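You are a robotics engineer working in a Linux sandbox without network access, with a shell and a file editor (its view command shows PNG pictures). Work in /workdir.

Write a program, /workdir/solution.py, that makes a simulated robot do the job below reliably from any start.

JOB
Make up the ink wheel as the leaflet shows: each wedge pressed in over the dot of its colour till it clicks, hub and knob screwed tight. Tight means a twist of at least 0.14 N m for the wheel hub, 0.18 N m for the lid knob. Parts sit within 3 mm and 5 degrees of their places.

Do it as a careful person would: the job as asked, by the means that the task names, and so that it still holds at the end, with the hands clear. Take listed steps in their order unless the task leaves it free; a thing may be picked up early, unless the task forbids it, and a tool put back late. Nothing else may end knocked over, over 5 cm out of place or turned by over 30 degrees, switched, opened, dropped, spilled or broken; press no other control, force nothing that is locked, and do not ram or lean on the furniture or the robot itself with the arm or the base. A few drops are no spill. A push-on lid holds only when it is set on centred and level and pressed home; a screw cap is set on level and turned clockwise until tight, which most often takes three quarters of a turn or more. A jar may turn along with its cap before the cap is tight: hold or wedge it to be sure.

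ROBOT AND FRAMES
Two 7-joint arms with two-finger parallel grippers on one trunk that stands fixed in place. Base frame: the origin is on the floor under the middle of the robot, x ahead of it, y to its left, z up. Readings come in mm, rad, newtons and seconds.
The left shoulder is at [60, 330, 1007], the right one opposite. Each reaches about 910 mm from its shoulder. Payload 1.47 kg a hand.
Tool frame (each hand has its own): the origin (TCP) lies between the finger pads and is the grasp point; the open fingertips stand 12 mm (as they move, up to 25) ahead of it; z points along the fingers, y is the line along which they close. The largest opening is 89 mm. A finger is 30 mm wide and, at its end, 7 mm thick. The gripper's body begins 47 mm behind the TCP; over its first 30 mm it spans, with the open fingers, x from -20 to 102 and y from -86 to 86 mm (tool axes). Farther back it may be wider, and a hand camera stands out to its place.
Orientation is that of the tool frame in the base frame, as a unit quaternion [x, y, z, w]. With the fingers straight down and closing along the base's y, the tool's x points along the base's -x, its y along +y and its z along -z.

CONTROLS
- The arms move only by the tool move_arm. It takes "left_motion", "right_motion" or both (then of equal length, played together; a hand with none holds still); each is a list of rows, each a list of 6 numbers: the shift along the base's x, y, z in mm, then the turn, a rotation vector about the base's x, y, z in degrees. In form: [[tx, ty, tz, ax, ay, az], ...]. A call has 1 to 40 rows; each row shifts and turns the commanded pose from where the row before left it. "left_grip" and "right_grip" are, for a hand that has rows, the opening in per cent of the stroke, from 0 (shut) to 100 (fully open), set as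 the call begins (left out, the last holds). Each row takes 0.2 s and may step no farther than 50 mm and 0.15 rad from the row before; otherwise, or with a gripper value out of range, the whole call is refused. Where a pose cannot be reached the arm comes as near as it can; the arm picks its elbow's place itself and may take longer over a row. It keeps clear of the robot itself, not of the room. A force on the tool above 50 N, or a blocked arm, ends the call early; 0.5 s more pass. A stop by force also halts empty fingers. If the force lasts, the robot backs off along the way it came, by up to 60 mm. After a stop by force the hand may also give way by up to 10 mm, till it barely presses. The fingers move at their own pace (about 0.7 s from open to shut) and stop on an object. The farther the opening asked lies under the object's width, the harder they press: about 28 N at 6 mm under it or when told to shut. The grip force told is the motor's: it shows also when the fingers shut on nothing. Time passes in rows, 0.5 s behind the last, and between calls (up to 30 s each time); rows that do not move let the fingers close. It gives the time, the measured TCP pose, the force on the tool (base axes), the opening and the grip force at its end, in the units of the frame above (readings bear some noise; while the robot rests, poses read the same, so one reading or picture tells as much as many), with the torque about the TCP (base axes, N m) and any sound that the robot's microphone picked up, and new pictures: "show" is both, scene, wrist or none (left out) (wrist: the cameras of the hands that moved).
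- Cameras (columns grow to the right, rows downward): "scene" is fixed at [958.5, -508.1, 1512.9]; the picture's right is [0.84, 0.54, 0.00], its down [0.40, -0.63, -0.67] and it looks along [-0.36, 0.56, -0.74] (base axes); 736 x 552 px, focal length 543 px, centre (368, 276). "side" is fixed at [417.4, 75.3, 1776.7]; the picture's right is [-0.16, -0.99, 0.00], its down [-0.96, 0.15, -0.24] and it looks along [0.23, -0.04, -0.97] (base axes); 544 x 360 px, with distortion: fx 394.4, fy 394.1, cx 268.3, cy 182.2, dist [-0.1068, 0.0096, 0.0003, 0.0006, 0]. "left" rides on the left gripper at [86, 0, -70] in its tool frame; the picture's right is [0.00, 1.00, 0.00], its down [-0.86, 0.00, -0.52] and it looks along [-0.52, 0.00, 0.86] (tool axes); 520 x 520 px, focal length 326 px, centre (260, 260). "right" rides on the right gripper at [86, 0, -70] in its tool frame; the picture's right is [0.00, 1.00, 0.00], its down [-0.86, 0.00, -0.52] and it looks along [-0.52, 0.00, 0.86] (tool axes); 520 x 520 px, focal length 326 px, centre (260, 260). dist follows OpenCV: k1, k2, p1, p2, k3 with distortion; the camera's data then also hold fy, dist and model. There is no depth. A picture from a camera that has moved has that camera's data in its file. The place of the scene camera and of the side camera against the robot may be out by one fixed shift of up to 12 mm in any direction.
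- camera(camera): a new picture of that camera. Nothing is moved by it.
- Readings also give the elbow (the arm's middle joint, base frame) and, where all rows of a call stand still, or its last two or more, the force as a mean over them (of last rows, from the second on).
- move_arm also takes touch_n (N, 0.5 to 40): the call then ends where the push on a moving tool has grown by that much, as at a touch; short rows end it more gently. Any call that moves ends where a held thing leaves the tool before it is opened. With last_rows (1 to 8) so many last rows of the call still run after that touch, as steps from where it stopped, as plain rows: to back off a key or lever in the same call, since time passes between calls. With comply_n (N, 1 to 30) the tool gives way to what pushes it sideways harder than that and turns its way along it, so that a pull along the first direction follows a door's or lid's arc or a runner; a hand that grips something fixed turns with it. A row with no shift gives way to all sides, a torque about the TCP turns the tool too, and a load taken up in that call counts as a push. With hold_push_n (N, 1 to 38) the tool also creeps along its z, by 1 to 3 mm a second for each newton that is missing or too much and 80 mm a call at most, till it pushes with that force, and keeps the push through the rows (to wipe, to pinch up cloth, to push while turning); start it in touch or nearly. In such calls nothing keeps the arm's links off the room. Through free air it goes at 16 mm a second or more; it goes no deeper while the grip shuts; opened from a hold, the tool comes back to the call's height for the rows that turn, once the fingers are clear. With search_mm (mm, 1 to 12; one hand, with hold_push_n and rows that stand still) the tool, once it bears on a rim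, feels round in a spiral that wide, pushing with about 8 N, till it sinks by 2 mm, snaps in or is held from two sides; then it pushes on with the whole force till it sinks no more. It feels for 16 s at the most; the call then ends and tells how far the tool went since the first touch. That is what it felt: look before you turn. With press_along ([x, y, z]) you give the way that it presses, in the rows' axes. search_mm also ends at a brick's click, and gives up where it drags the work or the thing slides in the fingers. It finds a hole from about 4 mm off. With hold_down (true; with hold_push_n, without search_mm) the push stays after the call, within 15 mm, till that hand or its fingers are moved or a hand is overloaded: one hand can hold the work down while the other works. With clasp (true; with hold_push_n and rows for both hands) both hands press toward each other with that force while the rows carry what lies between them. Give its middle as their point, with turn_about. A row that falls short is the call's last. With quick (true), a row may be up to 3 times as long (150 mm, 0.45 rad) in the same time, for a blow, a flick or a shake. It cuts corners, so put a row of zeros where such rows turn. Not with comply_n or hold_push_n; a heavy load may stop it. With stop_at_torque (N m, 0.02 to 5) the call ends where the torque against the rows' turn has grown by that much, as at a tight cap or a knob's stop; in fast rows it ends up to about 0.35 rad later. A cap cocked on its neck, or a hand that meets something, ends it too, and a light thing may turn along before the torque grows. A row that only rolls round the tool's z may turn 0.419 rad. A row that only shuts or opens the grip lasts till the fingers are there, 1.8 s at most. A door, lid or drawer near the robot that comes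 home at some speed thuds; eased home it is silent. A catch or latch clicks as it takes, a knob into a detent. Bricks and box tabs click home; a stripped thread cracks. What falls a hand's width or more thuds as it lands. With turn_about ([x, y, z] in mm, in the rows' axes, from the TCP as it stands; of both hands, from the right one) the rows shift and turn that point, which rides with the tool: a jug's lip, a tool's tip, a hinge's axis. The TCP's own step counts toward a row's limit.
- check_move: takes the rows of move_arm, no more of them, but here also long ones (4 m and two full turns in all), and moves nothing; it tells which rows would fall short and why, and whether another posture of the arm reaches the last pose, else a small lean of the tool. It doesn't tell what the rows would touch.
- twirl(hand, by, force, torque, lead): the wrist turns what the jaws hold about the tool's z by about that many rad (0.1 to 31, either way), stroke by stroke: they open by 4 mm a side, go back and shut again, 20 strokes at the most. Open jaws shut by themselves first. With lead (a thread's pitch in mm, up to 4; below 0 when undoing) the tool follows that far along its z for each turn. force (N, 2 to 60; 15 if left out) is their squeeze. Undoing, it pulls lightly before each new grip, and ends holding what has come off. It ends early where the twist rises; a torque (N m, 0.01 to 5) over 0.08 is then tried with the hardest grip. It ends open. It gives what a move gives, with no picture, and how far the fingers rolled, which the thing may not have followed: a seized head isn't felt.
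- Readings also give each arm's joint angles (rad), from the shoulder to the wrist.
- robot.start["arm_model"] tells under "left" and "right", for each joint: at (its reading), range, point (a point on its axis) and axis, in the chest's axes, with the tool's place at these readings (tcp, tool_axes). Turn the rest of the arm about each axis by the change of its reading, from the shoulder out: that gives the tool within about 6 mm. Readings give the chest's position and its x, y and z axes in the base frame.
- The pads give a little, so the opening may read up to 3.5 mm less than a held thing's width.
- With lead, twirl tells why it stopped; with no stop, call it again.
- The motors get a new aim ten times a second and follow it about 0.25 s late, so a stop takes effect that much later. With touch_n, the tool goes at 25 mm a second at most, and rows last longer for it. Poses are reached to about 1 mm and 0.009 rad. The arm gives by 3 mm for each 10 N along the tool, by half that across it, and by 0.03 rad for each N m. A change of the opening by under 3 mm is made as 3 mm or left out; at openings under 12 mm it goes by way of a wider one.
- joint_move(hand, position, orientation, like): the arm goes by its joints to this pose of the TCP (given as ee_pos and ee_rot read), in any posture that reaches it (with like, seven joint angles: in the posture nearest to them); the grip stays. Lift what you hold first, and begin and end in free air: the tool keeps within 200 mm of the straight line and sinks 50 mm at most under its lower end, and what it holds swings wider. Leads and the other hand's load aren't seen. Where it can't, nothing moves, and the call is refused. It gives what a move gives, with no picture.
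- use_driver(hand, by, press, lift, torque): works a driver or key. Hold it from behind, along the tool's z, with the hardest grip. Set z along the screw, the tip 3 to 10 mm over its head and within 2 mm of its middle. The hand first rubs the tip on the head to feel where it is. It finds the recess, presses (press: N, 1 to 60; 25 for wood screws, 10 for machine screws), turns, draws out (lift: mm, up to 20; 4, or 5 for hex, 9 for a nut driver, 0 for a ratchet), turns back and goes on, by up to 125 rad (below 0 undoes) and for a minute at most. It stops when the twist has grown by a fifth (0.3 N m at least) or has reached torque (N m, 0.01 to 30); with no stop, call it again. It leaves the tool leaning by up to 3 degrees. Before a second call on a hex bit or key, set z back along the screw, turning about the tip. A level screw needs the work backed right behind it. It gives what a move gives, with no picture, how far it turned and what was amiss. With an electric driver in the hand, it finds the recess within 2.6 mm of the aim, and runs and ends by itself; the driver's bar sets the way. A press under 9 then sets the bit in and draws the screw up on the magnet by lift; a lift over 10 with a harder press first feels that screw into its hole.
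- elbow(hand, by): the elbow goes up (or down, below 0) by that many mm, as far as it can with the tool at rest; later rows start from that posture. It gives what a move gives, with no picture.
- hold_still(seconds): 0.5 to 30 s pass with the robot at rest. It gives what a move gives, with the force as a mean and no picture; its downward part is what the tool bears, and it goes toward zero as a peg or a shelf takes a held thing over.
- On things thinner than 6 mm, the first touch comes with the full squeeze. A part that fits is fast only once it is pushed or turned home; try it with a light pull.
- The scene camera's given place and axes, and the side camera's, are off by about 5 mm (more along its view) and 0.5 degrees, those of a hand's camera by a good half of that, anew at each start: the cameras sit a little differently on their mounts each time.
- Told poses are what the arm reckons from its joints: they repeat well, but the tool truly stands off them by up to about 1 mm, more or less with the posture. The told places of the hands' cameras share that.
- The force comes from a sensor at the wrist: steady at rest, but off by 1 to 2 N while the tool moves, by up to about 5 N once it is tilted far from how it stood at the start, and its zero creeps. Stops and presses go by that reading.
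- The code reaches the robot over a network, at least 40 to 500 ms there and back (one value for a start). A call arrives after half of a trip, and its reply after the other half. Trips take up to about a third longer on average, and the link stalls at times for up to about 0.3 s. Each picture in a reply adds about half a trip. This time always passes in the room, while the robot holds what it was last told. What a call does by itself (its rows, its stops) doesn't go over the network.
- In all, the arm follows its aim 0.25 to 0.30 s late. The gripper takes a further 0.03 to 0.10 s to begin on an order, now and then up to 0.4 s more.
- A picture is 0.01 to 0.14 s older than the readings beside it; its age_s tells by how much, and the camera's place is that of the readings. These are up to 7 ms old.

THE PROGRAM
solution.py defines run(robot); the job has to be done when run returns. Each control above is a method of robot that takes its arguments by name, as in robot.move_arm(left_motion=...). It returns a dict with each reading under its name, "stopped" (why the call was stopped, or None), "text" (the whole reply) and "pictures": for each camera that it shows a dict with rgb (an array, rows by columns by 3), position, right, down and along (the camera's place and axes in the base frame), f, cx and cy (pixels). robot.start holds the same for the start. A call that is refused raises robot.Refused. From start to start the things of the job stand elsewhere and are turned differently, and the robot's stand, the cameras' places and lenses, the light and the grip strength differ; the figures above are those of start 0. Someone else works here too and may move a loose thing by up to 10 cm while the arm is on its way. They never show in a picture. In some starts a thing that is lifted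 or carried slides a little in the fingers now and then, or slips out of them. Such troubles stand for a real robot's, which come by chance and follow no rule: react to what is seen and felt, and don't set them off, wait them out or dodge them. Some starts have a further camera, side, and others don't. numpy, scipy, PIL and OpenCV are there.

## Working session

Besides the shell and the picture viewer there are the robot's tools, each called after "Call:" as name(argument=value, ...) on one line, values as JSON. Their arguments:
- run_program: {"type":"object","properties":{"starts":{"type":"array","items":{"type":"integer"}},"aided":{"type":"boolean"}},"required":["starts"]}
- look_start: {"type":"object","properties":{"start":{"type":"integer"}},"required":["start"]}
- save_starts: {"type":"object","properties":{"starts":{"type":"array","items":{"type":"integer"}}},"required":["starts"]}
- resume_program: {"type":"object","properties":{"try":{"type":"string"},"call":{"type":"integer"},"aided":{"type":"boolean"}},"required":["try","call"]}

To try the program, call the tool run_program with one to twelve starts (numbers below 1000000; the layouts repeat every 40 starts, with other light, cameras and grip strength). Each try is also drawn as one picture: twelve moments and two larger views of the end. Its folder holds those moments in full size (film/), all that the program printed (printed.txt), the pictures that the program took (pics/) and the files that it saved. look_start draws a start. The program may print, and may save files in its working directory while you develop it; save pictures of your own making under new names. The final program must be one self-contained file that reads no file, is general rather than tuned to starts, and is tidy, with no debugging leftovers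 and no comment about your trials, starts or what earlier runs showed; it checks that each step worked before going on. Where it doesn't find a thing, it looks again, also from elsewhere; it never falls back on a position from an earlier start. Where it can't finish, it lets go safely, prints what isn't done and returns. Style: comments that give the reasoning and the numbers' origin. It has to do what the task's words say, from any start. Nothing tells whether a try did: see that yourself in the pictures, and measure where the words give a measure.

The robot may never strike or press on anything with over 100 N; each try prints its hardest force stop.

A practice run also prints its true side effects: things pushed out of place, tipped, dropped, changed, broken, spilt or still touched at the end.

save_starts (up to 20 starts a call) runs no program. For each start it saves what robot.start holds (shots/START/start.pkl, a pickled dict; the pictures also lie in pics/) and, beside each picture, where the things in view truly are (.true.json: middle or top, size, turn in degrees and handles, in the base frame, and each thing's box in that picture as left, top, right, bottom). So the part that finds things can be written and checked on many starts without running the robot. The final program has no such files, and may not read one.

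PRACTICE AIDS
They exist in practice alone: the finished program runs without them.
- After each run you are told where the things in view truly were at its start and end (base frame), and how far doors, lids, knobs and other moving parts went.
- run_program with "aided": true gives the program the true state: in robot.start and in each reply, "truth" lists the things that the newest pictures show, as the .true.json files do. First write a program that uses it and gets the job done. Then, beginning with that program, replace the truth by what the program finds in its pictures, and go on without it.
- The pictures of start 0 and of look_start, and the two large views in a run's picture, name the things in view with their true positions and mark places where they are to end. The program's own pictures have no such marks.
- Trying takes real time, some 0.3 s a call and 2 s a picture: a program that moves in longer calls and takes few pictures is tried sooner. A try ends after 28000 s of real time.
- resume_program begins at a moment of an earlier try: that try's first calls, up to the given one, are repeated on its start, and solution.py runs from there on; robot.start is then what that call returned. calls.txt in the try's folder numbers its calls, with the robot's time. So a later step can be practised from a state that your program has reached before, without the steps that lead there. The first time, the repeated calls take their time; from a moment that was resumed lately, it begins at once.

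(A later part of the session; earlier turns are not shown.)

```bash
cd /workdir && cat src/f_job.py
```

```text
WHEEL_R = 72.0
SEATED_TOP = TABLE + POCKET_Z + WEDGE_TOP
LID_TOP = TABLE + 39.0
LEAD_IN = frame([5, 0, 0])
MISSED = 3.7  # an unpressed wedge feels 1 to 2 mm proud, one on a divider 5 or more


class Job:
    def __init__(self, robot):
        self.left, self.right = Hand(robot, "left"), Hand(robot, "right")
        self.parts = all_parts()
        self.holder = None   # its pose, with x toward the red dot
        self.fitted = []     # the parts that are on it
        self.stock = []      # where the parts stood at first
        self.tries = 0       # how often the present step has gone wrong
        self.misgrips = []   # poses of the tool at which a pinch has failed in the present step

    def hand_for(self, part):
        return self.right if part.round else self.left

    def loose_parts(self):
        return [part for part in self.parts.values() if part.pose is not None and part not in self.fitted]

    def filled(self):
        return [part.index for part in self.fitted if not part.round]

    # Getting about

    def wheel_top(self):
        return TABLE + max([WEDGE_TOP + 8] + [part.seat + part.top for part in self.fitted if part.round])

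    def cruise(self):
        """A height of the TCP at which the fingertips pass 15 mm over the hub's pin, on the tray or the wheel."""
        return max(TRAY + self.parts["hub"].top, self.wheel_top()) + tip_length(0) + 15

    def skyline(self, a, b, radius, but=None):
        """The height of the tallest thing within radius of the way from a to b."""
        way = np.linspace(a, b, 40)
        things = [(part.place, part.radius, part.span(part.pose)[1]) for part in self.loose_parts() if part is not but]
        # A holder that is lost may stand anywhere.
        things.append((a if self.holder is None else self.holder[:3, 3], WHEEL_R, self.wheel_top()))
        return max([TRAY + WEDGE_TOP + 3] + [top for place, size, top in things
                                             if min(apart(place, point) for point in way) < radius + size + 15])

    def park(self, hand):
        place = [400, 400 * hand.sign, 1000]
        if apart(hand.aim, place) > 5:
            hand.move(above(hand.aim, max(hand.aim[2], self.cruise() + 20)))
            hand.move(place, 180, (0, 0, 0))

    def travel(self, hand, place, yaw, lean=(0, 0, 0), gap=None):
        """Take the empty hand to a place, over all that stands on the table."""
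        self.park(self.left if hand is self.right else self.right)
        joints = hand.read("joint angles")
        if place[2] < 950 and (joints[1] < 0.05 or abs(joints[2]) > 0.7):
            # Rows that take the upper arm through the upright swing the elbow aside, in the end
            # so far that the shoulder is at its stop. So that stretch is made by the joints.
            self.park(hand)
            hand.jump(hand.aim, 180)
            hand.jump(above(hand.shoulder + 560 * heading(hand.azimuth(place)), 930), 180)
        if hand.aim[2] < self.cruise():
            hand.move(above(hand.aim, self.cruise()), pace=20)
        hand.move(above(place, max(place[2], self.cruise())), yaw, lean, gap)
        if hand.touch(place[2], 5, 4):
            raise Setback("the hand came down on something")

    def survey(self, hand, x, y):
        """A wide view from 300 mm up; it shows from about 100 mm before (x, y) to 200 mm beyond."""
        self.travel(hand, [x, y, 1000], 180, (0, -15, 0), OPEN)
        return hand.look()

    def close_view(self, hand, place, z, roll, past=45, aside=0):
        """A view from nearly straight above a place: the camera stands 86 mm behind the TCP."""
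        yaw = hand.yaw_at(place, roll)
        station = above(place, max(z, self.cruise())) + past * heading(yaw) + aside * heading(yaw + 90)
        # Out of reach the hand first stays behind by up to 40 mm, and then leans.
        station -= np.clip(SPARE + 4 - hand.slack(station), 0, 40) * heading(hand.azimuth(station))
        self.travel(hand, station, yaw, hand.lean_for(station), OPEN)
        return hand.look()

    def stations(self, hand):
        return [(x, y * hand.sign) for x, y in ((600, 270), (490, 330), (600, 30), (490, 60), (580, 480), (690, 180), (560, -150))]

    # The holder

    def wheel(self):
        """The holder with all that has been put on it."""
        return sum((part.shape.at(frame([0, 0, part.seat])) for part in self.fitted if part.round),
                   holder_shape(self.filled()))

    def inks_seen(self, view, pose):
        """How many pockets would show their own colour, by dot or wedge, with the holder at this pose."""
        count = 0
        for index, ink in enumerate(INKS.values()):
            mark = carry(pose @ pocket(index), ring(4, WEDGE_TOP * (index in self.filled()), (4, 0), 8).points)
            count += view.shows(mark).all() and np.linalg.norm(tone(view.colour(mark))[:2] - ink[:2]) < 0.5
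        return count

    def match_holder(self, view, around, radius, yaws, others=Shape()):
        """The holder's pose in a view, or None. Its nine sectors are told apart by their colours."""
        shape = self.wheel()
        pose = spot(view, shape, above(around, TABLE), radius, [frame(yaw=yaw) for yaw in yaws])[0]
        pose = max((pose @ frame(yaw=40 * step) for step in range(9)), key=lambda pose: self.inks_seen(view, pose))
        pose, _ = fit([view], shape, pose, {0: 2.5, 1: 2.5, 2: 8}, others)
        pose, agreement = fit([view], shape, pose, {0: 1, 1: 1, 5: 3, 2: 1}, others)
        inks = self.inks_seen(view, pose)
        note("holder", pose, agreement, inks)
        # A bare holder agrees by 0.8, a full one through the clear lid by 0.35, a wrong place by 0.2.
        # The lid washes out the colours, but from the hub on they no longer matter.
        confirmed = self.holder is not None and apart(pose[:3, 3], around) < 4 and agreement > 0.22
        found = agreement > 0.3 and (inks >= 3 or self.parts["hub"] in self.fitted)
        return pose if confirmed or found else None

    def seek_holder(self):
        for x, y in [(620, 0), (500, 0), (620, 150), (620, -180), (700, -30)]:
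            view = self.survey(self.right, x, y)
            pose = self.match_holder(view, [x + 40, y], 190, np.arange(0, 360 if self.fitted else 40, 4))
            if pose is not None:
                self.holder = frame(above(pose[:3, 3], TABLE), bearing(pose[:, 0]))
                return
        raise Setback("the holder is not to be seen")

    def track_holder(self, view, others=Shape()):
        """Renew the holder's pose from a close view; every push shifts it a little."""
        yaw = bearing(self.holder[:, 0])
        pose = self.match_holder(view, self.holder[:3, 3], 25, yaw + np.arange(-20, 21, 4), others)
        if pose is None:
            self.holder = None
            raise Setback("the holder is not where it was")
        self.holder = frame(above(pose[:3, 3], TABLE), bearing(pose[:, 0]))
        return pose

    def view_holder(self, hand):
        view = self.close_view(hand, self.holder[:3, 3], 860, 180, 30)
        self.track_holder(view)
        return view

    def calibrate(self, hand):
        """Find how a camera sits on its hand, from four views of the holder."""
        views, poses = [], []
        for roll, aside in ((60, 0), (180, 45), (180, -45), (300, 0)):
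            views.append(self.close_view(hand, self.holder[:3, 3], 870, roll, 30, aside))
            poses.append(self.track_holder(views[-1]))
        mount = mount_error(views, self.wheel(), poses)
        places = []
        for view in views:
            view.remount(mount)
            places.append(self.track_holder(view)[:3, 3])
        note("mount", hand.side, mount, np.ptp(places, axis=0))
        if np.ptp(places, axis=0)[:2].max() > 1.5:
            raise Setback("the views of the holder disagree")
        hand.mount = mount

    def room(self, hand, around, but=None):
        """A grid of places on the table, and how far each is from any edge or thing but one part (None: the holder)."""
        around, edges = np.asarray(around, float), []
        for aside in (-40, 40):
            view = self.survey(hand, min(around[0] - 60, 660), around[1] + aside)
            light, grid, seen = view.plan(around - 260, around + 260, TABLE + 3, 2.0)
            tones = cv2.GaussianBlur(tone(light), (0, 0), 1)
            step = np.linalg.norm(cv2.morphologyEx(tones, cv2.MORPH_GRADIENT, np.ones((4, 4))), axis=-1)
            # Rims and parts make a step of 0.9 or more, shadows one of 0.3.
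            edges.append((step > 0.6) | ~seen)
        # A sheen on the table moves with the camera, so only what both views show counts.
        blocked = edges[0] & edges[1]
        things = {part: (part.place, part.radius) for part in self.loose_parts()}
        things[None] = self.holder[:3, 3], WHEEL_R + 6
        place, radius = things.pop(but)
        blocked &= np.linalg.norm((grid - place)[..., :2], axis=-1) > radius + 4
        for place, radius in things.values():
            blocked |= np.linalg.norm((grid - place)[..., :2], axis=-1) < radius
        return grid, 2.0 * cv2.distanceTransform(np.pad(~blocked, 1).astype(np.uint8), cv2.DIST_L2, 5)[1:-1, 1:-1]

    def want_of_reach(self, place):
        """By how much the hands fall short of a holder here, when the next pockets face the left arm."""
        near_pockets = above(place, 790) - 30 * heading(self.left.azimuth(place))
        left = 2 * SPARE - self.left.slack(near_pockets) if len(self.filled()) < len(LEAFLET) else 0
        return max(0, left, 2 * SPARE - self.right.slack(above(place, 785)))

    def handy_place(self):
        """The nearest place that the holder can slide to in a straight line and both hands reach."""
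        start = self.holder[:3, 3]
        grid, clear = self.room(self.right, start)

        def clearance(place):
            return clear[tuple(np.rint((place - grid[0, 0])[:2] / 2).astype(int))]

        need = min(WHEEL_R + 4, clearance(start) - 2)
        places = [start + step * heading(angle) for step in range(0, 170, 5) for angle in range(0, 360, 10)]
        places.sort(key=lambda place: 10 * self.want_of_reach(place + [3, 0, 0]) + apart(place, start))
        return next(place for place in places if all(clearance(point) >= need for point in np.linspace(start, place, 20)))

    def shift_holder(self, place, turn):
        """Slide the holder by its stud or the hub's pin, and turn it; it is lifted by 1 mm so that it doesn't rub."""
        hand, hub = self.right, self.parts["hub"]
        self.view_holder(hand)
        start = self.holder[:3, 3]
        lean = hand.lean_for(above(start, 785))
        along = attitude(0, lean).apply([0, 0, 1])
        # The tips' low corner goes 7 mm down the stud, which is 3 mm over the plateau round it.
        top = hub.seat + hub.top if hub in self.fitted else STUD_TOP
        grasp = start + [0, 0, top - 7 + 15 * np.hypot(*along[:2])] - tip_length(6) * along
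        yaw = hand.yaw_at(start, 180 + turn / 2)
        self.travel(hand, grasp + [0, 0, 25], yaw, lean, 13)
        if hand.touch(grasp[2], 4, 1.5):
            raise Setback("the fingers did not get down beside the stud")
        hand.grip(0)
        hand.move(hand.aim + [0, 0, 1])
        hand.move(hand.aim + place - start, yaw + turn, pace=10)
        hand.move(hand.aim - [0, 0, 1])
        hand.grip(13)
        hand.move(hand.aim + [0, 0, 30], pace=10)
        self.holder = frame(place, bearing(self.holder[:, 0]) + turn)
        self.view_holder(hand)

    def ready_holder(self, part):
        """See to it that the holder is known and stands where this part can be put on it."""
        if self.holder is None:
            self.seek_holder()
        elif self.tries:
            self.view_holder(self.hand_for(part))
        if not self.right.mount.any():
            self.calibrate(self.right)
        if part in self.fitted:
            return
        for _ in range(3):
            if self.want_of_reach(self.holder[:3, 3]) < SPARE:
                break
            self.shift_holder(self.handy_place(), 0)
        if part.round:
            return
        if not self.left.mount.any():
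            self.calibrate(self.left)
        if self.left.slack(above((self.seat(part) @ LEAD_IN)[:3, 3], 790)) < SPARE:
            # The leaflet's steps fill three pockets in a row: turn the middle one to the left arm.
            place, middle = self.holder[:3, 3], part.index // 3 * 3 + 1
            self.shift_holder(place, wrap(self.left.azimuth(place) + 180 - bearing((self.holder @ pocket(middle))[:, 0])))

    def seat(self, part):
        return self.holder @ pocket(part.index)

    # Loose parts

    def areas(self, place, radius):
        """Where to seek a part near a place: at the trays' height and, if it may have fallen there, on the wheel."""
        areas = [(above(place, TRAY), radius)]
        if self.fitted and apart(place, self.holder[:3, 3]) < radius + WHEEL_R:
            top = LID_TOP if self.parts["lid"] in self.fitted else SEATED_TOP
            areas.append((above(place, top), radius) if radius < WHEEL_R else (above(self.holder[:3, 3], top), WHEEL_R))
        return areas

    def take_stock(self):
        for hand in (self.left, self.right):
            x, y = self.stations(hand)[0]
            view = self.survey(hand, x, y)
            for part in self.parts.values():
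                if self.hand_for(part) is hand:
                    sightings = part.sightings(view, self.areas([x + 30, y], 250), 2)
                    if sightings and sightings[0][0] > 0.42:
                        part.pose = sightings[0][1]
        self.stock = [part.place[:2] for part in self.loose_parts()]
        note("stock", [part.name for part in self.parts.values() if part.pose is None])

    def leads(self, part):
        """Places to look for a part, each with a radius: where it was last seen, then what wide views suggest."""
        hand = self.hand_for(part)
        stations, faint = self.stations(hand), []
        if part.pose is not None:
            yield part.place, 65
            stations.insert(0, (np.clip(part.place[0] - 50, 450, 680), part.place[1]))
        for x, y in stations:
            for score, pose in part.sightings(self.survey(hand, x, y), self.areas([x + 30, y], 230), 3)[:4]:
                place = pose[:3, 3]
                note("lead", part.name, score, pose)
                if hand.slack(place + [0, 0, 35], hand.outward(place, 30)) < 0:
                    continue
                # Upright a part scores 0.45 or more, tumbled as little as 0.03.
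                if score > 0.35:
                    yield place, 30
                elif score > 0.02:
                    faint.append((score, place))
        faint.sort(key=lambda lead: -lead[0])
        for k, (_, place) in enumerate(faint):
            if all(apart(place, other) > 25 for _, other in faint[:k]):
                yield place, 30

    def lies_flat(self, pose):
        """Whether a part stands on the table or a tray; fits are good to 2 degrees and 1.7 mm."""
< truncated lines 289-401 >
...e in places]]
        return places[np.argmin(np.linalg.norm(places - around, axis=1) + 30 * np.clip(wants, 0, None).sum(0))]

    def ease_of(self, hand, tool):
        """Above 0 where the arm reaches a pose of the tool, with its wrist 25 degrees from its ends."""
        yaw, lean = yaw_and_lean(tool)
        return min(hand.slack(tool[:3, 3], lean) - SPARE, 155 - abs(hand.roll(tool[:3, 3], yaw) - 180))

    def failures(self, tool):
        """How many pinches have failed with the fingers at much the same places."""
        return sum(apart(tool[:3, 3], other[:3, 3]) < 5 and abs(tool[:3, 1] @ other[:3, 1]) > 0.95 for other in self.misgrips)

    def rearrange(self, part):
        """Move a part that lies tilted, hemmed in or far off to a free place, by the best grip that has room."""
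        hand = self.hand_for(part)
        part.home = self.free_place(part)
        things = sum((other.shape.at(other.pose) for other in self.loose_parts() if other is not part), self.wheel().at(self.holder))
        lid = self.parts["lid"]
        if lid is not part and lid.pose is not None:
            things += LID_PLATE.at(lid.pose)

        def cost(grip):
            """In degrees of the hand's lean. Under 762 the fingers may meet a tray's rim."""
            tool, tilt = part.pose @ grip.tool, np.degrees(part.righting(grip).magnitude())
            lowest = carry(tool, hand_points(grip.width + 12))[:, 2].min()
            return (180 - tilt_of(tool) + grip.flaw - 10 * min(0, self.ease_of(hand, tool)) + 60 * self.failures(tool)
                    + 0.3 * tilt + 3 * max(0, tilt - 42) + 3 * max(0, 762 - lowest))

        for grip in sorted(part.grips(part.pose), key=cost):
            tool = part.pose @ grip.tool
            points = carry(tool @ frame([0, 0, 1]), np.r_[hand_points(grip.width), hand_points(grip.width + 14)])
            if points[:, 2].min() > part.span(part.pose)[0] and not things.hides(points, carry(tool, [0, 0, -5000])).any():
                note("rearrange", part.name, part.home, grip.width, grip.flaw, yaw_and_lean(tool), self.ease_of(hand, tool), cost(grip))
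                self.pinch(part, grip)
                return self.put_down(part)
        raise Setback("there is no room for the fingers")

    def take(self, part):
        """Pick up a part that has been found, so that it can go to its seat."""
        hand = self.hand_for(part)
        for _ in range(5):
            if part.round:
                # Each try comes from another side, in case a neighbour is in the way.
                yaw = hand.yaw_at(part.place, 90 + 45 * (self.tries % 4))
                part.pose = part.pose @ frame(yaw=yaw - 90 - bearing(part.pose[:, 0]))
                grips = [part.working_grip(90)]
            else:
                grips = [part.working_grip(side) for side in (90, -90)]
                grips.sort(key=lambda grip: -min(self.ease_of(hand, pose @ grip.tool) for pose in (part.pose, self.seat(part) @ LEAD_IN)))
            tool = part.pose @ grips[0].tool
            if self.lies_flat(part.pose) and self.ease_of(hand, tool) >= 0 and not self.failures(tool):
                part.home = part.place
                return self.pinch(part, grips[0])
            tumbled = tilt_of(part.pose) > 45
            self.rearrange(part)
            self.find(part, tumbled)
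        raise Setback("it would not lie flat")

    def check_hold(self, view, part):
        """A part that has slid in the fingers has to be gripped anew."""
        expected = view.tool @ self.hand_for(part).load
        pose, agreement = fit([view], part.shape, expected, {1: 6})
        slid = (np.linalg.inv(expected) @ pose)[1, 3]
        note("in hand", part.name, slid, agreement, self.hand_for(part).gap, true_load(self.hand_for(part), part, expected))
        # A wedge that has sunk in the fingers still goes in, and that is its shortest way down.
        if abs(slid) > (2.2 if part.round else 5):
            raise Setback("it has slid in the fingers")

    def hover(self, part, seat):
        """Bring the held part over its seat on the holder; gives the tool's pose for that seat."""
        hand = self.hand_for(part)
        for _ in range(3):
            before = self.holder[:3, 3]
            self.carry_to(part, seat())
            view = hand.look()
            self.check_hold(view, part)
            self.track_holder(view, part.shape.at(view.tool @ hand.load))
            if apart(before, self.holder[:3, 3]) < 8:
                break
        tool = seat() @ np.linalg.inv(hand.load)
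        if self.ease_of(hand, tool) < -SPARE / 2:
            raise Setback("its place is out of reach")
        return tool

    # The wedges

    def set_wedge(self, part):
        self.find(part, self.tries > 0)
        off = np.linalg.inv(self.seat(part)) @ part.pose
        at_pocket = np.hypot(*off[:2, 3]) < 9 and abs(bearing(off[:, 0])) < 15 and tilt_of(off) < 20
        # One that rests on the edge of its pocket is coaxed twice before it is taken out again.
        if not at_pocket or self.proud(part) > MISSED:
            if at_pocket and self.tries % 3:
                self.coax(part)
            else:
                self.take(part)
                self.slide_in(part)
        self.press_wedge(part)
        self.fitted.append(part)

    def slide_in(self, part):
        """Lay the held wedge on the rim, 5 mm out from its seat, and push it in with the outer finger.

        The pocket has 0.45 mm of play, but out there the dividers leave 2 mm more and guide it in.
        """
        hand = self.left
        tool = self.hover(part, lambda: self.seat(part) @ LEAD_IN)
        # The inner finger is wider than the wedge's narrow end, so it has to stay over the neighbours.
        place = above(tool[:3, 3], SEATED_TOP + tip_length(part.width) + 2)
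        early = hand.home_in(place, 7, yaw_and_lean(tool)[0], force=2)
        if early:
            note("touched", hand.place - place)
            hand.move(hand.aim + [0, 0, 1.5])
        note("released at", hand.place - place)
        part.pose = self.seat(part)
        hand.release(part.width + 10)
        if early and hand.touch(place[2], 2):
            hand.move(hand.aim + [0, 0, 1.5])
        # It is 5 mm up to the wedge, 3 by which its top tips away, and 4.5 off the rim. Then 3.5 mm
        # more for the arm's errors, rising so that the finger passes over a wedge that has dropped in.
        outward = self.seat(part)[:3, 0]
        hand.move(hand.aim - 12.5 * outward, pace=2)
        note("pushed", (hand.place - place) @ self.seat(part)[:3, :3])
        hand.move(hand.aim - 3.5 * outward + [0, 0, 2], pace=2)
        note("pushed", (hand.place - place) @ self.seat(part)[:3, :3])
        hand.move(hand.aim + 6 * outward + [0, 0, 2], pace=3)
        hand.move(hand.aim + [0, 0, 12], pace=6)

    def feel(self, hand, place, yaw):
        """How far above a place the shut fingertips meet something; they stay in touch."""
        tool = place + [0, 0, tip_length(0)]
        if apart(hand.aim, tool) > 45:
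            self.travel(hand, tool + [0, 0, 15], yaw, gap=0)
        hand.move(above(hand.aim, tool[2] + 15), pace=6)
        hand.move(tool + [0, 0, 15], yaw, gap=0)
        hand.touch(tool[2] - 4, 2)
        note("felt", place, hand.place[2] - tool[2])
        return hand.place[2] - tool[2]

    def across(self, hand, place, direction):
        """The yaw that lays the fingers' broad side across a direction."""
        return min((direction + side for side in (90, -90)), key=lambda yaw: abs(hand.roll(place, yaw) - 180))

    def proud(self, part):
        """How far a wedge stands over the height of one that is pressed home."""
        hand, top = self.left, carry(self.seat(part), [4, 0, WEDGE_TOP])
        return self.feel(hand, top, hand.yaw if apart(hand.aim, top) < 45 else hand.yaw_at(top, 180))

    def coax(self, part):
        """Feel which side of a wedge rests high, and push that side toward the pocket's middle."""
        hand, corners = self.left, carry(self.seat(part), np.c_[trapezium(), np.full(4, WEDGE_TOP)])
        sides = []
        for a, b in zip(corners, np.roll(corners, -1, 0)):
            edge, outward = (a + b) / 2, bearing(b - a) - 90
            yaw = self.across(hand, edge, outward)
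            sides.append((self.feel(hand, edge + 2 * heading(outward), yaw), outward, yaw, edge))
        # The fingers are broad enough to reach a high end from both flanks, so opposite sides are compared.
        _, outward, yaw, edge = sides[int(np.argmax([sides[k][0] - sides[k - 2][0] for k in range(4)]))]
        note("coax", outward - bearing(self.seat(part)[:, 0]))
        # The shut fingers are 14 mm thick. They pass just over a wedge that has dropped in,
        # and go 5 mm past the edge, since the high side's top leans inward by that much.
        self.feel(hand, edge + [0, 0, 6.5] + 16 * heading(outward), yaw)
        hand.move(hand.aim - 14 * heading(outward), pace=2)

    def press_wedge(self, part):
        hand = self.left
        before = self.proud(part)
        if not -2.5 < before < MISSED:
            raise Setback("it did not drop into its pocket")
        clicked = hand.press(22) or hand.press(12)
        note("press", clicked, hand.read("contact_force"))
        # To the touch it sinks by 1.1 mm as it clicks.
        clicked = clicked or before - self.proud(part) > 0.7
        hand.move(hand.aim + [0, 0, 18], pace=4)
        if not clicked:
            raise Setback("it did not click")

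    # Hub, lid and knob

    def put_on(self, part):
        """Lower a part over the wheel's pin. If it lands on the pin's top, it is tried a little aside."""
        hand = self.right
        self.find(part, self.tries > 0)
        self.take(part)

        def on_top():
            return frame(self.holder[:3, 3] + [0, 0, part.perch], hand.yaw_at(self.holder[:3, 3], 30) - 90)

        tool = self.hover(part, on_top)
        yaw, place = yaw_and_lean(tool)[0], tool[:3, 3]
        for radius, angle in [(0, 0)] + [(0.9, 60 * k) for k in range(6)] + [(1.8, 36 * k) for k in range(10)]:
            hand.home_in(place + radius * heading(angle) + [0, 0, 3], 6, yaw)
            hand.touch(place[2] - part.perch + part.seat - 3, 3)
            foot = part.perch + hand.place[2] - place[2]
            note("lowered", part.name, radius, angle, hand.place - place, foot)
            # Hub and knob stop on their threads, 4 mm over their seats.
            if abs(foot - part.seat - 4 * bool(part.torque)) < 2.5:
                self.let_go(part)
                self.fitted.append(part)
                return
        raise Setback("it did not go over the pin")

    def regrip(self, part, roll):
        """Open, turn the wrist back and grip anew; gives the torque sensor's zero."""
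        hand = self.right
        axis = above(hand.place, TABLE + part.seat + part.screw_tip + tip_length(part.width))
        hand.grip(part.width + 9)
        hand.resync()
        hand.move(axis + [0, 0, 12])
        if hand.home_in(axis, 5, hand.yaw_at(axis, roll)):
            raise Setback("the fingers landed on something")
        zero = hand.read("torque")[2]
        hand.grip(0)
        note("regrip", hand.place - axis, hand.gap, hand.read("contact_force"), zero)
        if abs(hand.gap - part.width) > 3:
            raise Setback("the fingers did not close on it")
        # The arm gives outward under each push and takes the wheel along: draw it back.
        hand.move(above(self.holder[:3, 3], axis[2]))
        return zero

    def screw_on(self, part):
        """Run the part down in long strokes, then tighten it slowly."""
        hand = self.right
        self.view_holder(hand)
        over = above(self.holder[:3, 3], self.cruise())
        self.travel(hand, over, hand.yaw_at(over, 30), gap=part.width + 9)
        pushes, snug, twist = [11, 10, 13, 9, 12, 15, 11, 10], False, 0
        for _ in range(16):
            zero = self.regrip(part, 120 if snug else 30)
            if snug:
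                twist = max(twist, hand.tighten(pushes[0], part.torque + 0.06, zero))
                snug = twist > 0.1
                pushes = pushes[snug:]
            else:
                snug = hand.spin()
            if twist >= part.torque + 0.06 or not pushes:
                break
        hand.grip(part.width + 9)
        hand.resync()
        hand.move(hand.aim + [0, 0, 30], pace=6)
        if twist < part.torque + 0.02:
            raise Setback("it did not get tight")
        height = self.feel(hand, self.holder[:3, 3] + [0, 0, part.seat + part.top], hand.yaw)
        hand.move(hand.aim + [0, 0, 15], pace=6)
        if abs(height) > 2.2:
            raise Setback("it is not down on its seat")

    # The whole job

    def recover(self):
        """After a setback: put down what is still held, and get the fingers open and clear."""
        for hand in (self.left, self.right):
            part = hand.held
            if part is not None:
                part.pose = frame(above(carry(hand.pose @ hand.load, part.middle), TRAY))
                hand.release(hand.width - 10)
                if hand.gap > hand.width - 6:
                    hand.held = part
                    self.put_down(part)
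            if hand.gap < OPEN - 6:
                hand.grip(hand.gap + 6)
            if hand.aim[2] < self.cruise():
                hand.move(above(hand.aim, self.cruise()), pace=10)

    def steps(self):
        hub, lid, knob = (self.parts[name] for name in ("hub", "lid", "knob"))
        return ([("press in", self.set_wedge, self.parts[name]) for name in LEAFLET]
                + [("put on", self.put_on, hub), ("tighten", self.screw_on, hub), ("put on", self.put_on, lid),
                   ("put on", self.put_on, knob), ("tighten", self.screw_on, knob)])

    def perform(self, step, part):
        self.misgrips = []
        for self.tries in range(9):
            try:
                self.recover()
                if not self.loose_parts() and not self.fitted:
                    self.take_stock()
                self.ready_holder(part)
                return step(part)
            except Setback as setback:
                print(f"{part.name}: {setback}")
        raise Stuck(f"no luck with the {part.name}")

    def withdraw(self):
        for _ in range(3):
            try:
                self.recover()
                for hand in (self.left, self.right):
                    self.park(hand)
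                return
            except Setback as setback:
                print(f"withdrawing: {setback}")


def run(robot):
    job = Job(robot)
    steps = job.steps()
    try:
        while steps:
            job.perform(*steps[0][1:])
            steps.pop(0)
        print("The ink wheel is made up.")
    except (Stuck, robot.Refused) as reason:
        print(f"Stopped: {reason}. Not done: " + ", ".join(f"{verb} the {part.name}" for verb, _, part in steps))
    note(job)
    job.withdraw()
```

```bash
cd /workdir && sed -n 285,405p src/f_job.py; grep -n -B45 -A3 'push 10 zero' runs/028_start1/notes.txt | tail -150 | head -120
```

```text
                yield place, 30

    def lies_flat(self, pose):
        """Whether a part stands on the table or a tray; fits are good to 2 degrees and 1.7 mm."""
        return (tilt_of(pose) < 3.5 and min(abs(pose[2, 3] - z) for z in (TABLE, TRAY)) < 2.4
                and apart(pose[:3, 3], self.holder[:3, 3]) > WHEEL_R)

    def inspect(self, part, place, radius, thorough):
        """The pose of a part near a place, from views on opposite sides; None if it isn't there."""
        hand, z = self.hand_for(part), TRAY + part.top + 70
        rolls = sorted((90, 270), key=lambda roll: abs(roll - hand.roll(hand.aim, hand.yaw)))
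        views = [self.close_view(hand, place, z, rolls[0])]
        sightings = [pose for _, pose in part.sightings(views[0], self.areas(place, radius), 2)
                     if part.fill(views[0], pose) > 0.3]
        if not sightings:
            return None
        place = sightings[0][:3, 3]
        views.append(self.close_view(hand, place, z, rolls[1]))
        others = self.wheel().at(self.holder) if apart(place, self.holder[:3, 3]) < 2 * WHEEL_R else Shape()
        pose, agreement = fit(views, part.shape, sightings[0], part.spans(2.5, 4), others)
        score = agreement * min(part.cover(view, pose) for view in views)
        note("inspect", part.name, pose, tilt_of(pose), agreement, score)
        if thorough or score < 0.35 or not self.lies_flat(pose):
            # Three views from 35 degrees aside show its sides, and so how it is tilted and which way is up.
            slanted = [self.close_view(hand, place, z, 180 + (rolls[1] - 180) * share, -15) for share in (1.3, 0, -1.3)]
            views = views[::-1] + slanted
            score, pose = part.puzzle_out(views, place, [ground[2] for ground, _ in self.areas(place, 10)], others)
            note("puzzle", part.name, pose, tilt_of(pose), part.span(pose)[0], score, true_near(hand, part, pose))
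            if score < 0.3:
                return None
        if self.lies_flat(pose):
            ground = min((TABLE, TRAY), key=lambda z: abs(z - pose[2, 3]))
            level = frame(above(carry(pose, part.middle), ground), bearing(pose[:, 0]))
            pose, _ = fit(views, part.shape, level, {0: 1, 1: 1} if part.round else {0: 1, 1: 1, 5: 2})
        return pose

    def find(self, part, thorough):
        """Renew a part's pose. The search runs twice, since the part may be moved while it goes on."""
        for _ in range(2):
            for place, radius in self.leads(part):
                pose = self.inspect(part, place, radius, thorough)
                if pose is not None:
                    part.pose = pose
                    return
        raise Stuck(f"the {part.name} is not to be seen")

    def sheathed(self, part, load, width):
        """How far the hand has to draw back for its fingertips to be 5 mm clear of a part."""
        return tip_length(width) - carry(load, part.hull)[:, 2].min() + 5

    def pinch(self, part, grip):
        hand, tool, load = self.hand_for(part), part.pose @ grip.tool, np.linalg.inv(grip.tool)
        yaw, lean = yaw_and_lean(tool)
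        rise = self.sheathed(part, load, grip.width)
        self.misgrips.append(tool)
        self.travel(hand, carry(tool, [0, 0, -rise - 8]), yaw, lean, grip.width + 12)
        if hand.home_in(tool[:3, 3], rise, yaw, lean, 4, 1.2):
            raise Setback("the fingers landed on something")
        hand.grip(grip.width - 10)
        note("pinch", part.name, hand.gap, np.linalg.inv(tool) @ hand.pose)
        if not -4 < hand.gap - grip.width < 2.5:
            raise Setback("the fingers did not close on it")
        self.misgrips.pop()
        # Closing centres the part between the fingers and squares it to them; the hand's other errors stay.
        load[[0, 2], 3] = (np.linalg.inv(hand.pose) @ part.pose)[[0, 2], 3]
        hand.held, hand.load, hand.width = part, load, grip.width

    def carry_to(self, part, pose):
        """Carry the held part low, so that a fall would be short, to above a pose for it."""
        hand = self.hand_for(part)
        tool = pose @ np.linalg.inv(hand.load)
        yaw, lean = yaw_and_lean(tool)
        hang = max(tool[2, 3] - part.span(pose)[0], hand.place[2] - part.span(hand.pose @ hand.load)[0])
        # As the hand swings the part dips by up to 0.15 mm a degree, and a leaning hand needs more room.
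        swing = max(np.linalg.norm(lean), np.linalg.norm(hand.lean))
        z = self.skyline(hand.aim, tool[:3, 3], part.radius + 2 * swing, part) + 6 + hang + 0.15 * swing
        if hand.aim[2] < z:
            hand.move(above(hand.aim, z), pace=10)
        hand.move(above(tool[:3, 3], z), yaw, lean, pace=25)

    def let_go(self, part):
        hand = self.hand_for(part)
        part.pose = hand.pose @ hand.load
        hand.release(hand.width + 7)
        hand.move(hand.aim - (self.sheathed(part, hand.load, hand.width) + 4) * hand.pose[:3, 2], pace=6)

    def put_down(self, part):
        """Set the held part on its home, as upright as the grip allows, with the hand leaning away from its shoulder."""
        hand = self.hand_for(part)
        stance = frame(turn=part.righting(Grip(np.linalg.inv(hand.load), hand.width))) @ frame(-part.middle)
        poses = [frame(above(part.home, TRAY - part.span(stance)[0]), yaw) @ stance for yaw in range(0, 360, 10)]

        def ease(pose):
            tool = pose @ np.linalg.inv(hand.load)
            yaw, lean = yaw_and_lean(tool)
            roll = hand.roll(tool[:3, 3], yaw)
            return hand.slack(tool[:3, 3], lean) - 1000 * (abs(roll - 180) > 140) - 0.01 * abs(abs(roll - 180) - 90)

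        pose = max(poses, key=ease)
        note("put down", part.name, pose, tilt_of(pose), yaw_and_lean(pose @ np.linalg.inv(hand.load)))
        self.carry_to(part, pose)
        hand.touch((pose @ np.linalg.inv(hand.load))[2, 3] - 10, 3, 1.5)
        note("landed", hand.place - (pose @ np.linalg.inv(hand.load))[:3, 3])
        self.let_go(part)

    def free_place(self, part):
        """A clear, flat place well within reach and near the part.

        The table's edge hardly shows against the floor, so the place lies between those where things have stood.
        """
        hand = self.hand_for(part)
        around = part.place - max(0, 70 - hand.slack(above(part.place, 790))) * heading(hand.azimuth(part.place))
        grid, clear = self.room(hand, around, part)
        places, clear = grid[::3, ::3].reshape(-1, 3), clear[::3, ::3].ravel()
        outline = cv2.convexHull(np.float32(self.stock + [self.holder[:2, 3]]))
        wants = [part.radius + 18 - clear, [3 * SPARE - hand.slack(above(place, 790)) for place in places],
                 [-15 - cv2.pointPolygonTest(outline, place[:2], True) for place in places]]
        return places[np.argmin(np.linalg.norm(places - around, axis=1) + 30 * np.clip(wants, 0, None).sum(0))]

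    def ease_of(self, hand, tool):
        """Above 0 where the arm reaches a pose of the tool, with its wrist 25 degrees from its ends."""
46-13 t274 lowered lid 0 0 [  0.6    0.32 -22.6 ] 15.90
47-15 t303 inspect lid knob [ 582.12 -165.05  753.24   -0.02] 2.16 0.60 0.47
48-15 t303 pinch lid knob 28.10 [-0.6   1.2  -0.84  0.31]
49-16 t324 in hand lid knob -0.10 0.46 28.10 true [ 0.64  0.15 -0.21] tilt 0
50-16 t324 holder [617.66 -35.65 750.12 -83.44] 0.65 1
51-16 t324 lowered lid knob 0 0 [-0.02 -0.52 -6.19] 55.11
52-17 t341 holder [618.4  -35.69 749.98 -83.36] 0.64 1
53-17 t341 regrip [0.5  0.4  0.24] 28.10 [-0.4, -0.1, -0.1] 0.02
54-17 t341 spin 299.75 [619.7 -34.2 830.8] False 28.10 []
55-17 t341 fell short right [619.7  -34.2  843.96] [-1.   -1.2  -7.46] 86.70 329.87 [0.78, 0.717, -0.4, 1.456, 0.304, 1.025, 2.442] [-0.5, 0.0, -0.3]
56-17 t341 off [-0.9  -1.2   0.14]
57-17 t341 regrip [-0.4   0.1  -0.46] 28.10 [-0.6, -0.2, -0.1] 0.01
58-17 t341 spin 300.23 [619.9 -35.3 830.4] False 28.10 []
59-17 t341 fell short right [619.9  -35.3  843.96] [-1.6  -0.3  -7.56] 86.53 330.13 [0.78, 0.723, -0.4, 1.445, 0.297, 1.038, 2.456] [-0.5, 0.0, -0.4]
60-17 t341 off [-2.1  -0.1   0.14]
61-17 t341 regrip [0.7  0.2  0.14] 28.10 [-0.7, 0.0, -0.3] 0.01
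62-17 t341 spin 299.77 [620.5 -34.2 830.9] False 28.10 []
63-17 t341 fell short right [620.5  -34.2  843.96] [-1.9  -1.3  -7.16] 87.00 329.68 [0.768, 0.721, -0.389, 1.445, 0.305, 1.038, 2.438] [-0.6, 0.0, -0.3]
64-17 t341 off [-1.7  -1.3   0.04]
65-17 t341 regrip [-0.1   0.    0.24] 28.10 [-0.7, -0.2, -0.1] 0.01
66-17 t341 spin 300.04 [619.8 -34.7 830.7] False 27.70 []
67-17 t341 fell short right [619.8  -34.7  843.96] [-1.5  -0.2  -6.96] 88.37 330.03 [0.78, 0.716, -0.396, 1.456, 0.295, 1.026, 2.454] [-0.6, -0.1, -0.4]
68-17 t341 off [-1.   -0.7  -0.46]
69-17 t341 regrip [-0.3  -0.3  -0.06] 27.70 [-0.7, 0.1, -0.2] 0.01
70-17 t341 spin 236.49 [619.4 -35.4 830.9] True 27.70 ['stopped in row 29 (right hand): the torque grew by the amoun']
71-17 t341 regrip [ 0.5   0.3  -0.86] 27.70 [-0.8, 0.0, -0.1] 0.01
72-17 t341 -- push 11 zero 0.01 T -0.03 holder -90 hub-holder 122 knob-hub 126
73-17 t341    3 T 0.11 Fz 11.10 dz -0.40 27.30 holder -90 hub-holder 121 knob-hub 127
74-17 t341    5 T 0.11 Fz 11.20 dz -0.50 27.30 holder -90 hub-holder 121 knob-hub 125
75-17 t341    8 T 0.14 Fz 9.60 dz -0.80 27.30 holder -91 hub-holder 122 knob-hub 123
76-17 t341    11 T 0.19 Fz 10.40 dz -0.90 27.30 holder -91 hub-holder 122 knob-hub 120
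77-17 t341    14 T 0.19 Fz 10.20 dz -1.00 26.90 holder -91 hub-holder 122 knob-hub 117
78-17 t341    17 T 0.23 Fz 11.70 dz -1.10 27.30 holder -91 hub-holder 121 knob-hub 116
79-17 t341    20 T 0.22 Fz 11.70 dz -1.10 27.30 holder -91 hub-holder 120 knob-hub 114
80-17 t341    23 T 0.20 Fz 11.80 dz -1.20 27.30 holder -92 hub-holder 119 knob-hub 113
81-17 t341    26 T 0.21 Fz 11.60 dz -1.20 27.30 holder -92 hub-holder 117 knob-hub 113
82-17 t341    29 T 0.22 Fz 11.60 dz -1.20 27.30 holder -92 hub-holder 114 knob-hub 113
83-17 t341    32 T 0.21 Fz 11.10 dz -1.30 27.30 holder -94 hub-holder 114 knob-hub 112
84-17 t341    35 T 0.23 Fz 11.00 dz -1.30 27.30 holder -96 hub-holder 114 knob-hub 111
85-17 t341    38 T 0.23 Fz 11.70 dz -1.40 27.30 holder -98 hub-holder 114 knob-hub 110
86-17 t341    41 T 0.23 Fz 11.00 dz -1.60 27.30 holder -101 hub-holder 114 knob-hub 110
87-17 t341    44 T 0.21 Fz 10.80 dz -1.60 27.30 holder -103 hub-holder 114 knob-hub 109
88-17 t341    rest T 0.11 Fz 10.90
89-17 t341 fell short right [621.9  -33.2  843.96] [-2.7  -2.4  -9.16] 85.32 164.53 [0.377, 0.691, 0.145, 1.45, -0.106, 1.012, -0.202] [-0.7, 0.1, -0.5]
90-17 t341 regrip [-0.1   0.3  -0.16] 28.10 [-0.6, 0.3, 0.0] 0.01
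91:17 t341 -- push 10 zero 0.01 T 0.00 holder -103 hub-holder 114 knob-hub 109
92-17 t341    3 T 0.17 Fz 9.00 dz -0.30 28.10 holder -104 hub-holder 114 knob-hub 109
93-17 t341    6 T 0.16 Fz 8.60 dz -0.60 27.70 holder -105 hub-holder 114 knob-hub 110
94-17 t341    9 T 0.09 Fz 9.20 dz -0.90 27.70 holder -105 hub-holder 114 knob-hub 110
```

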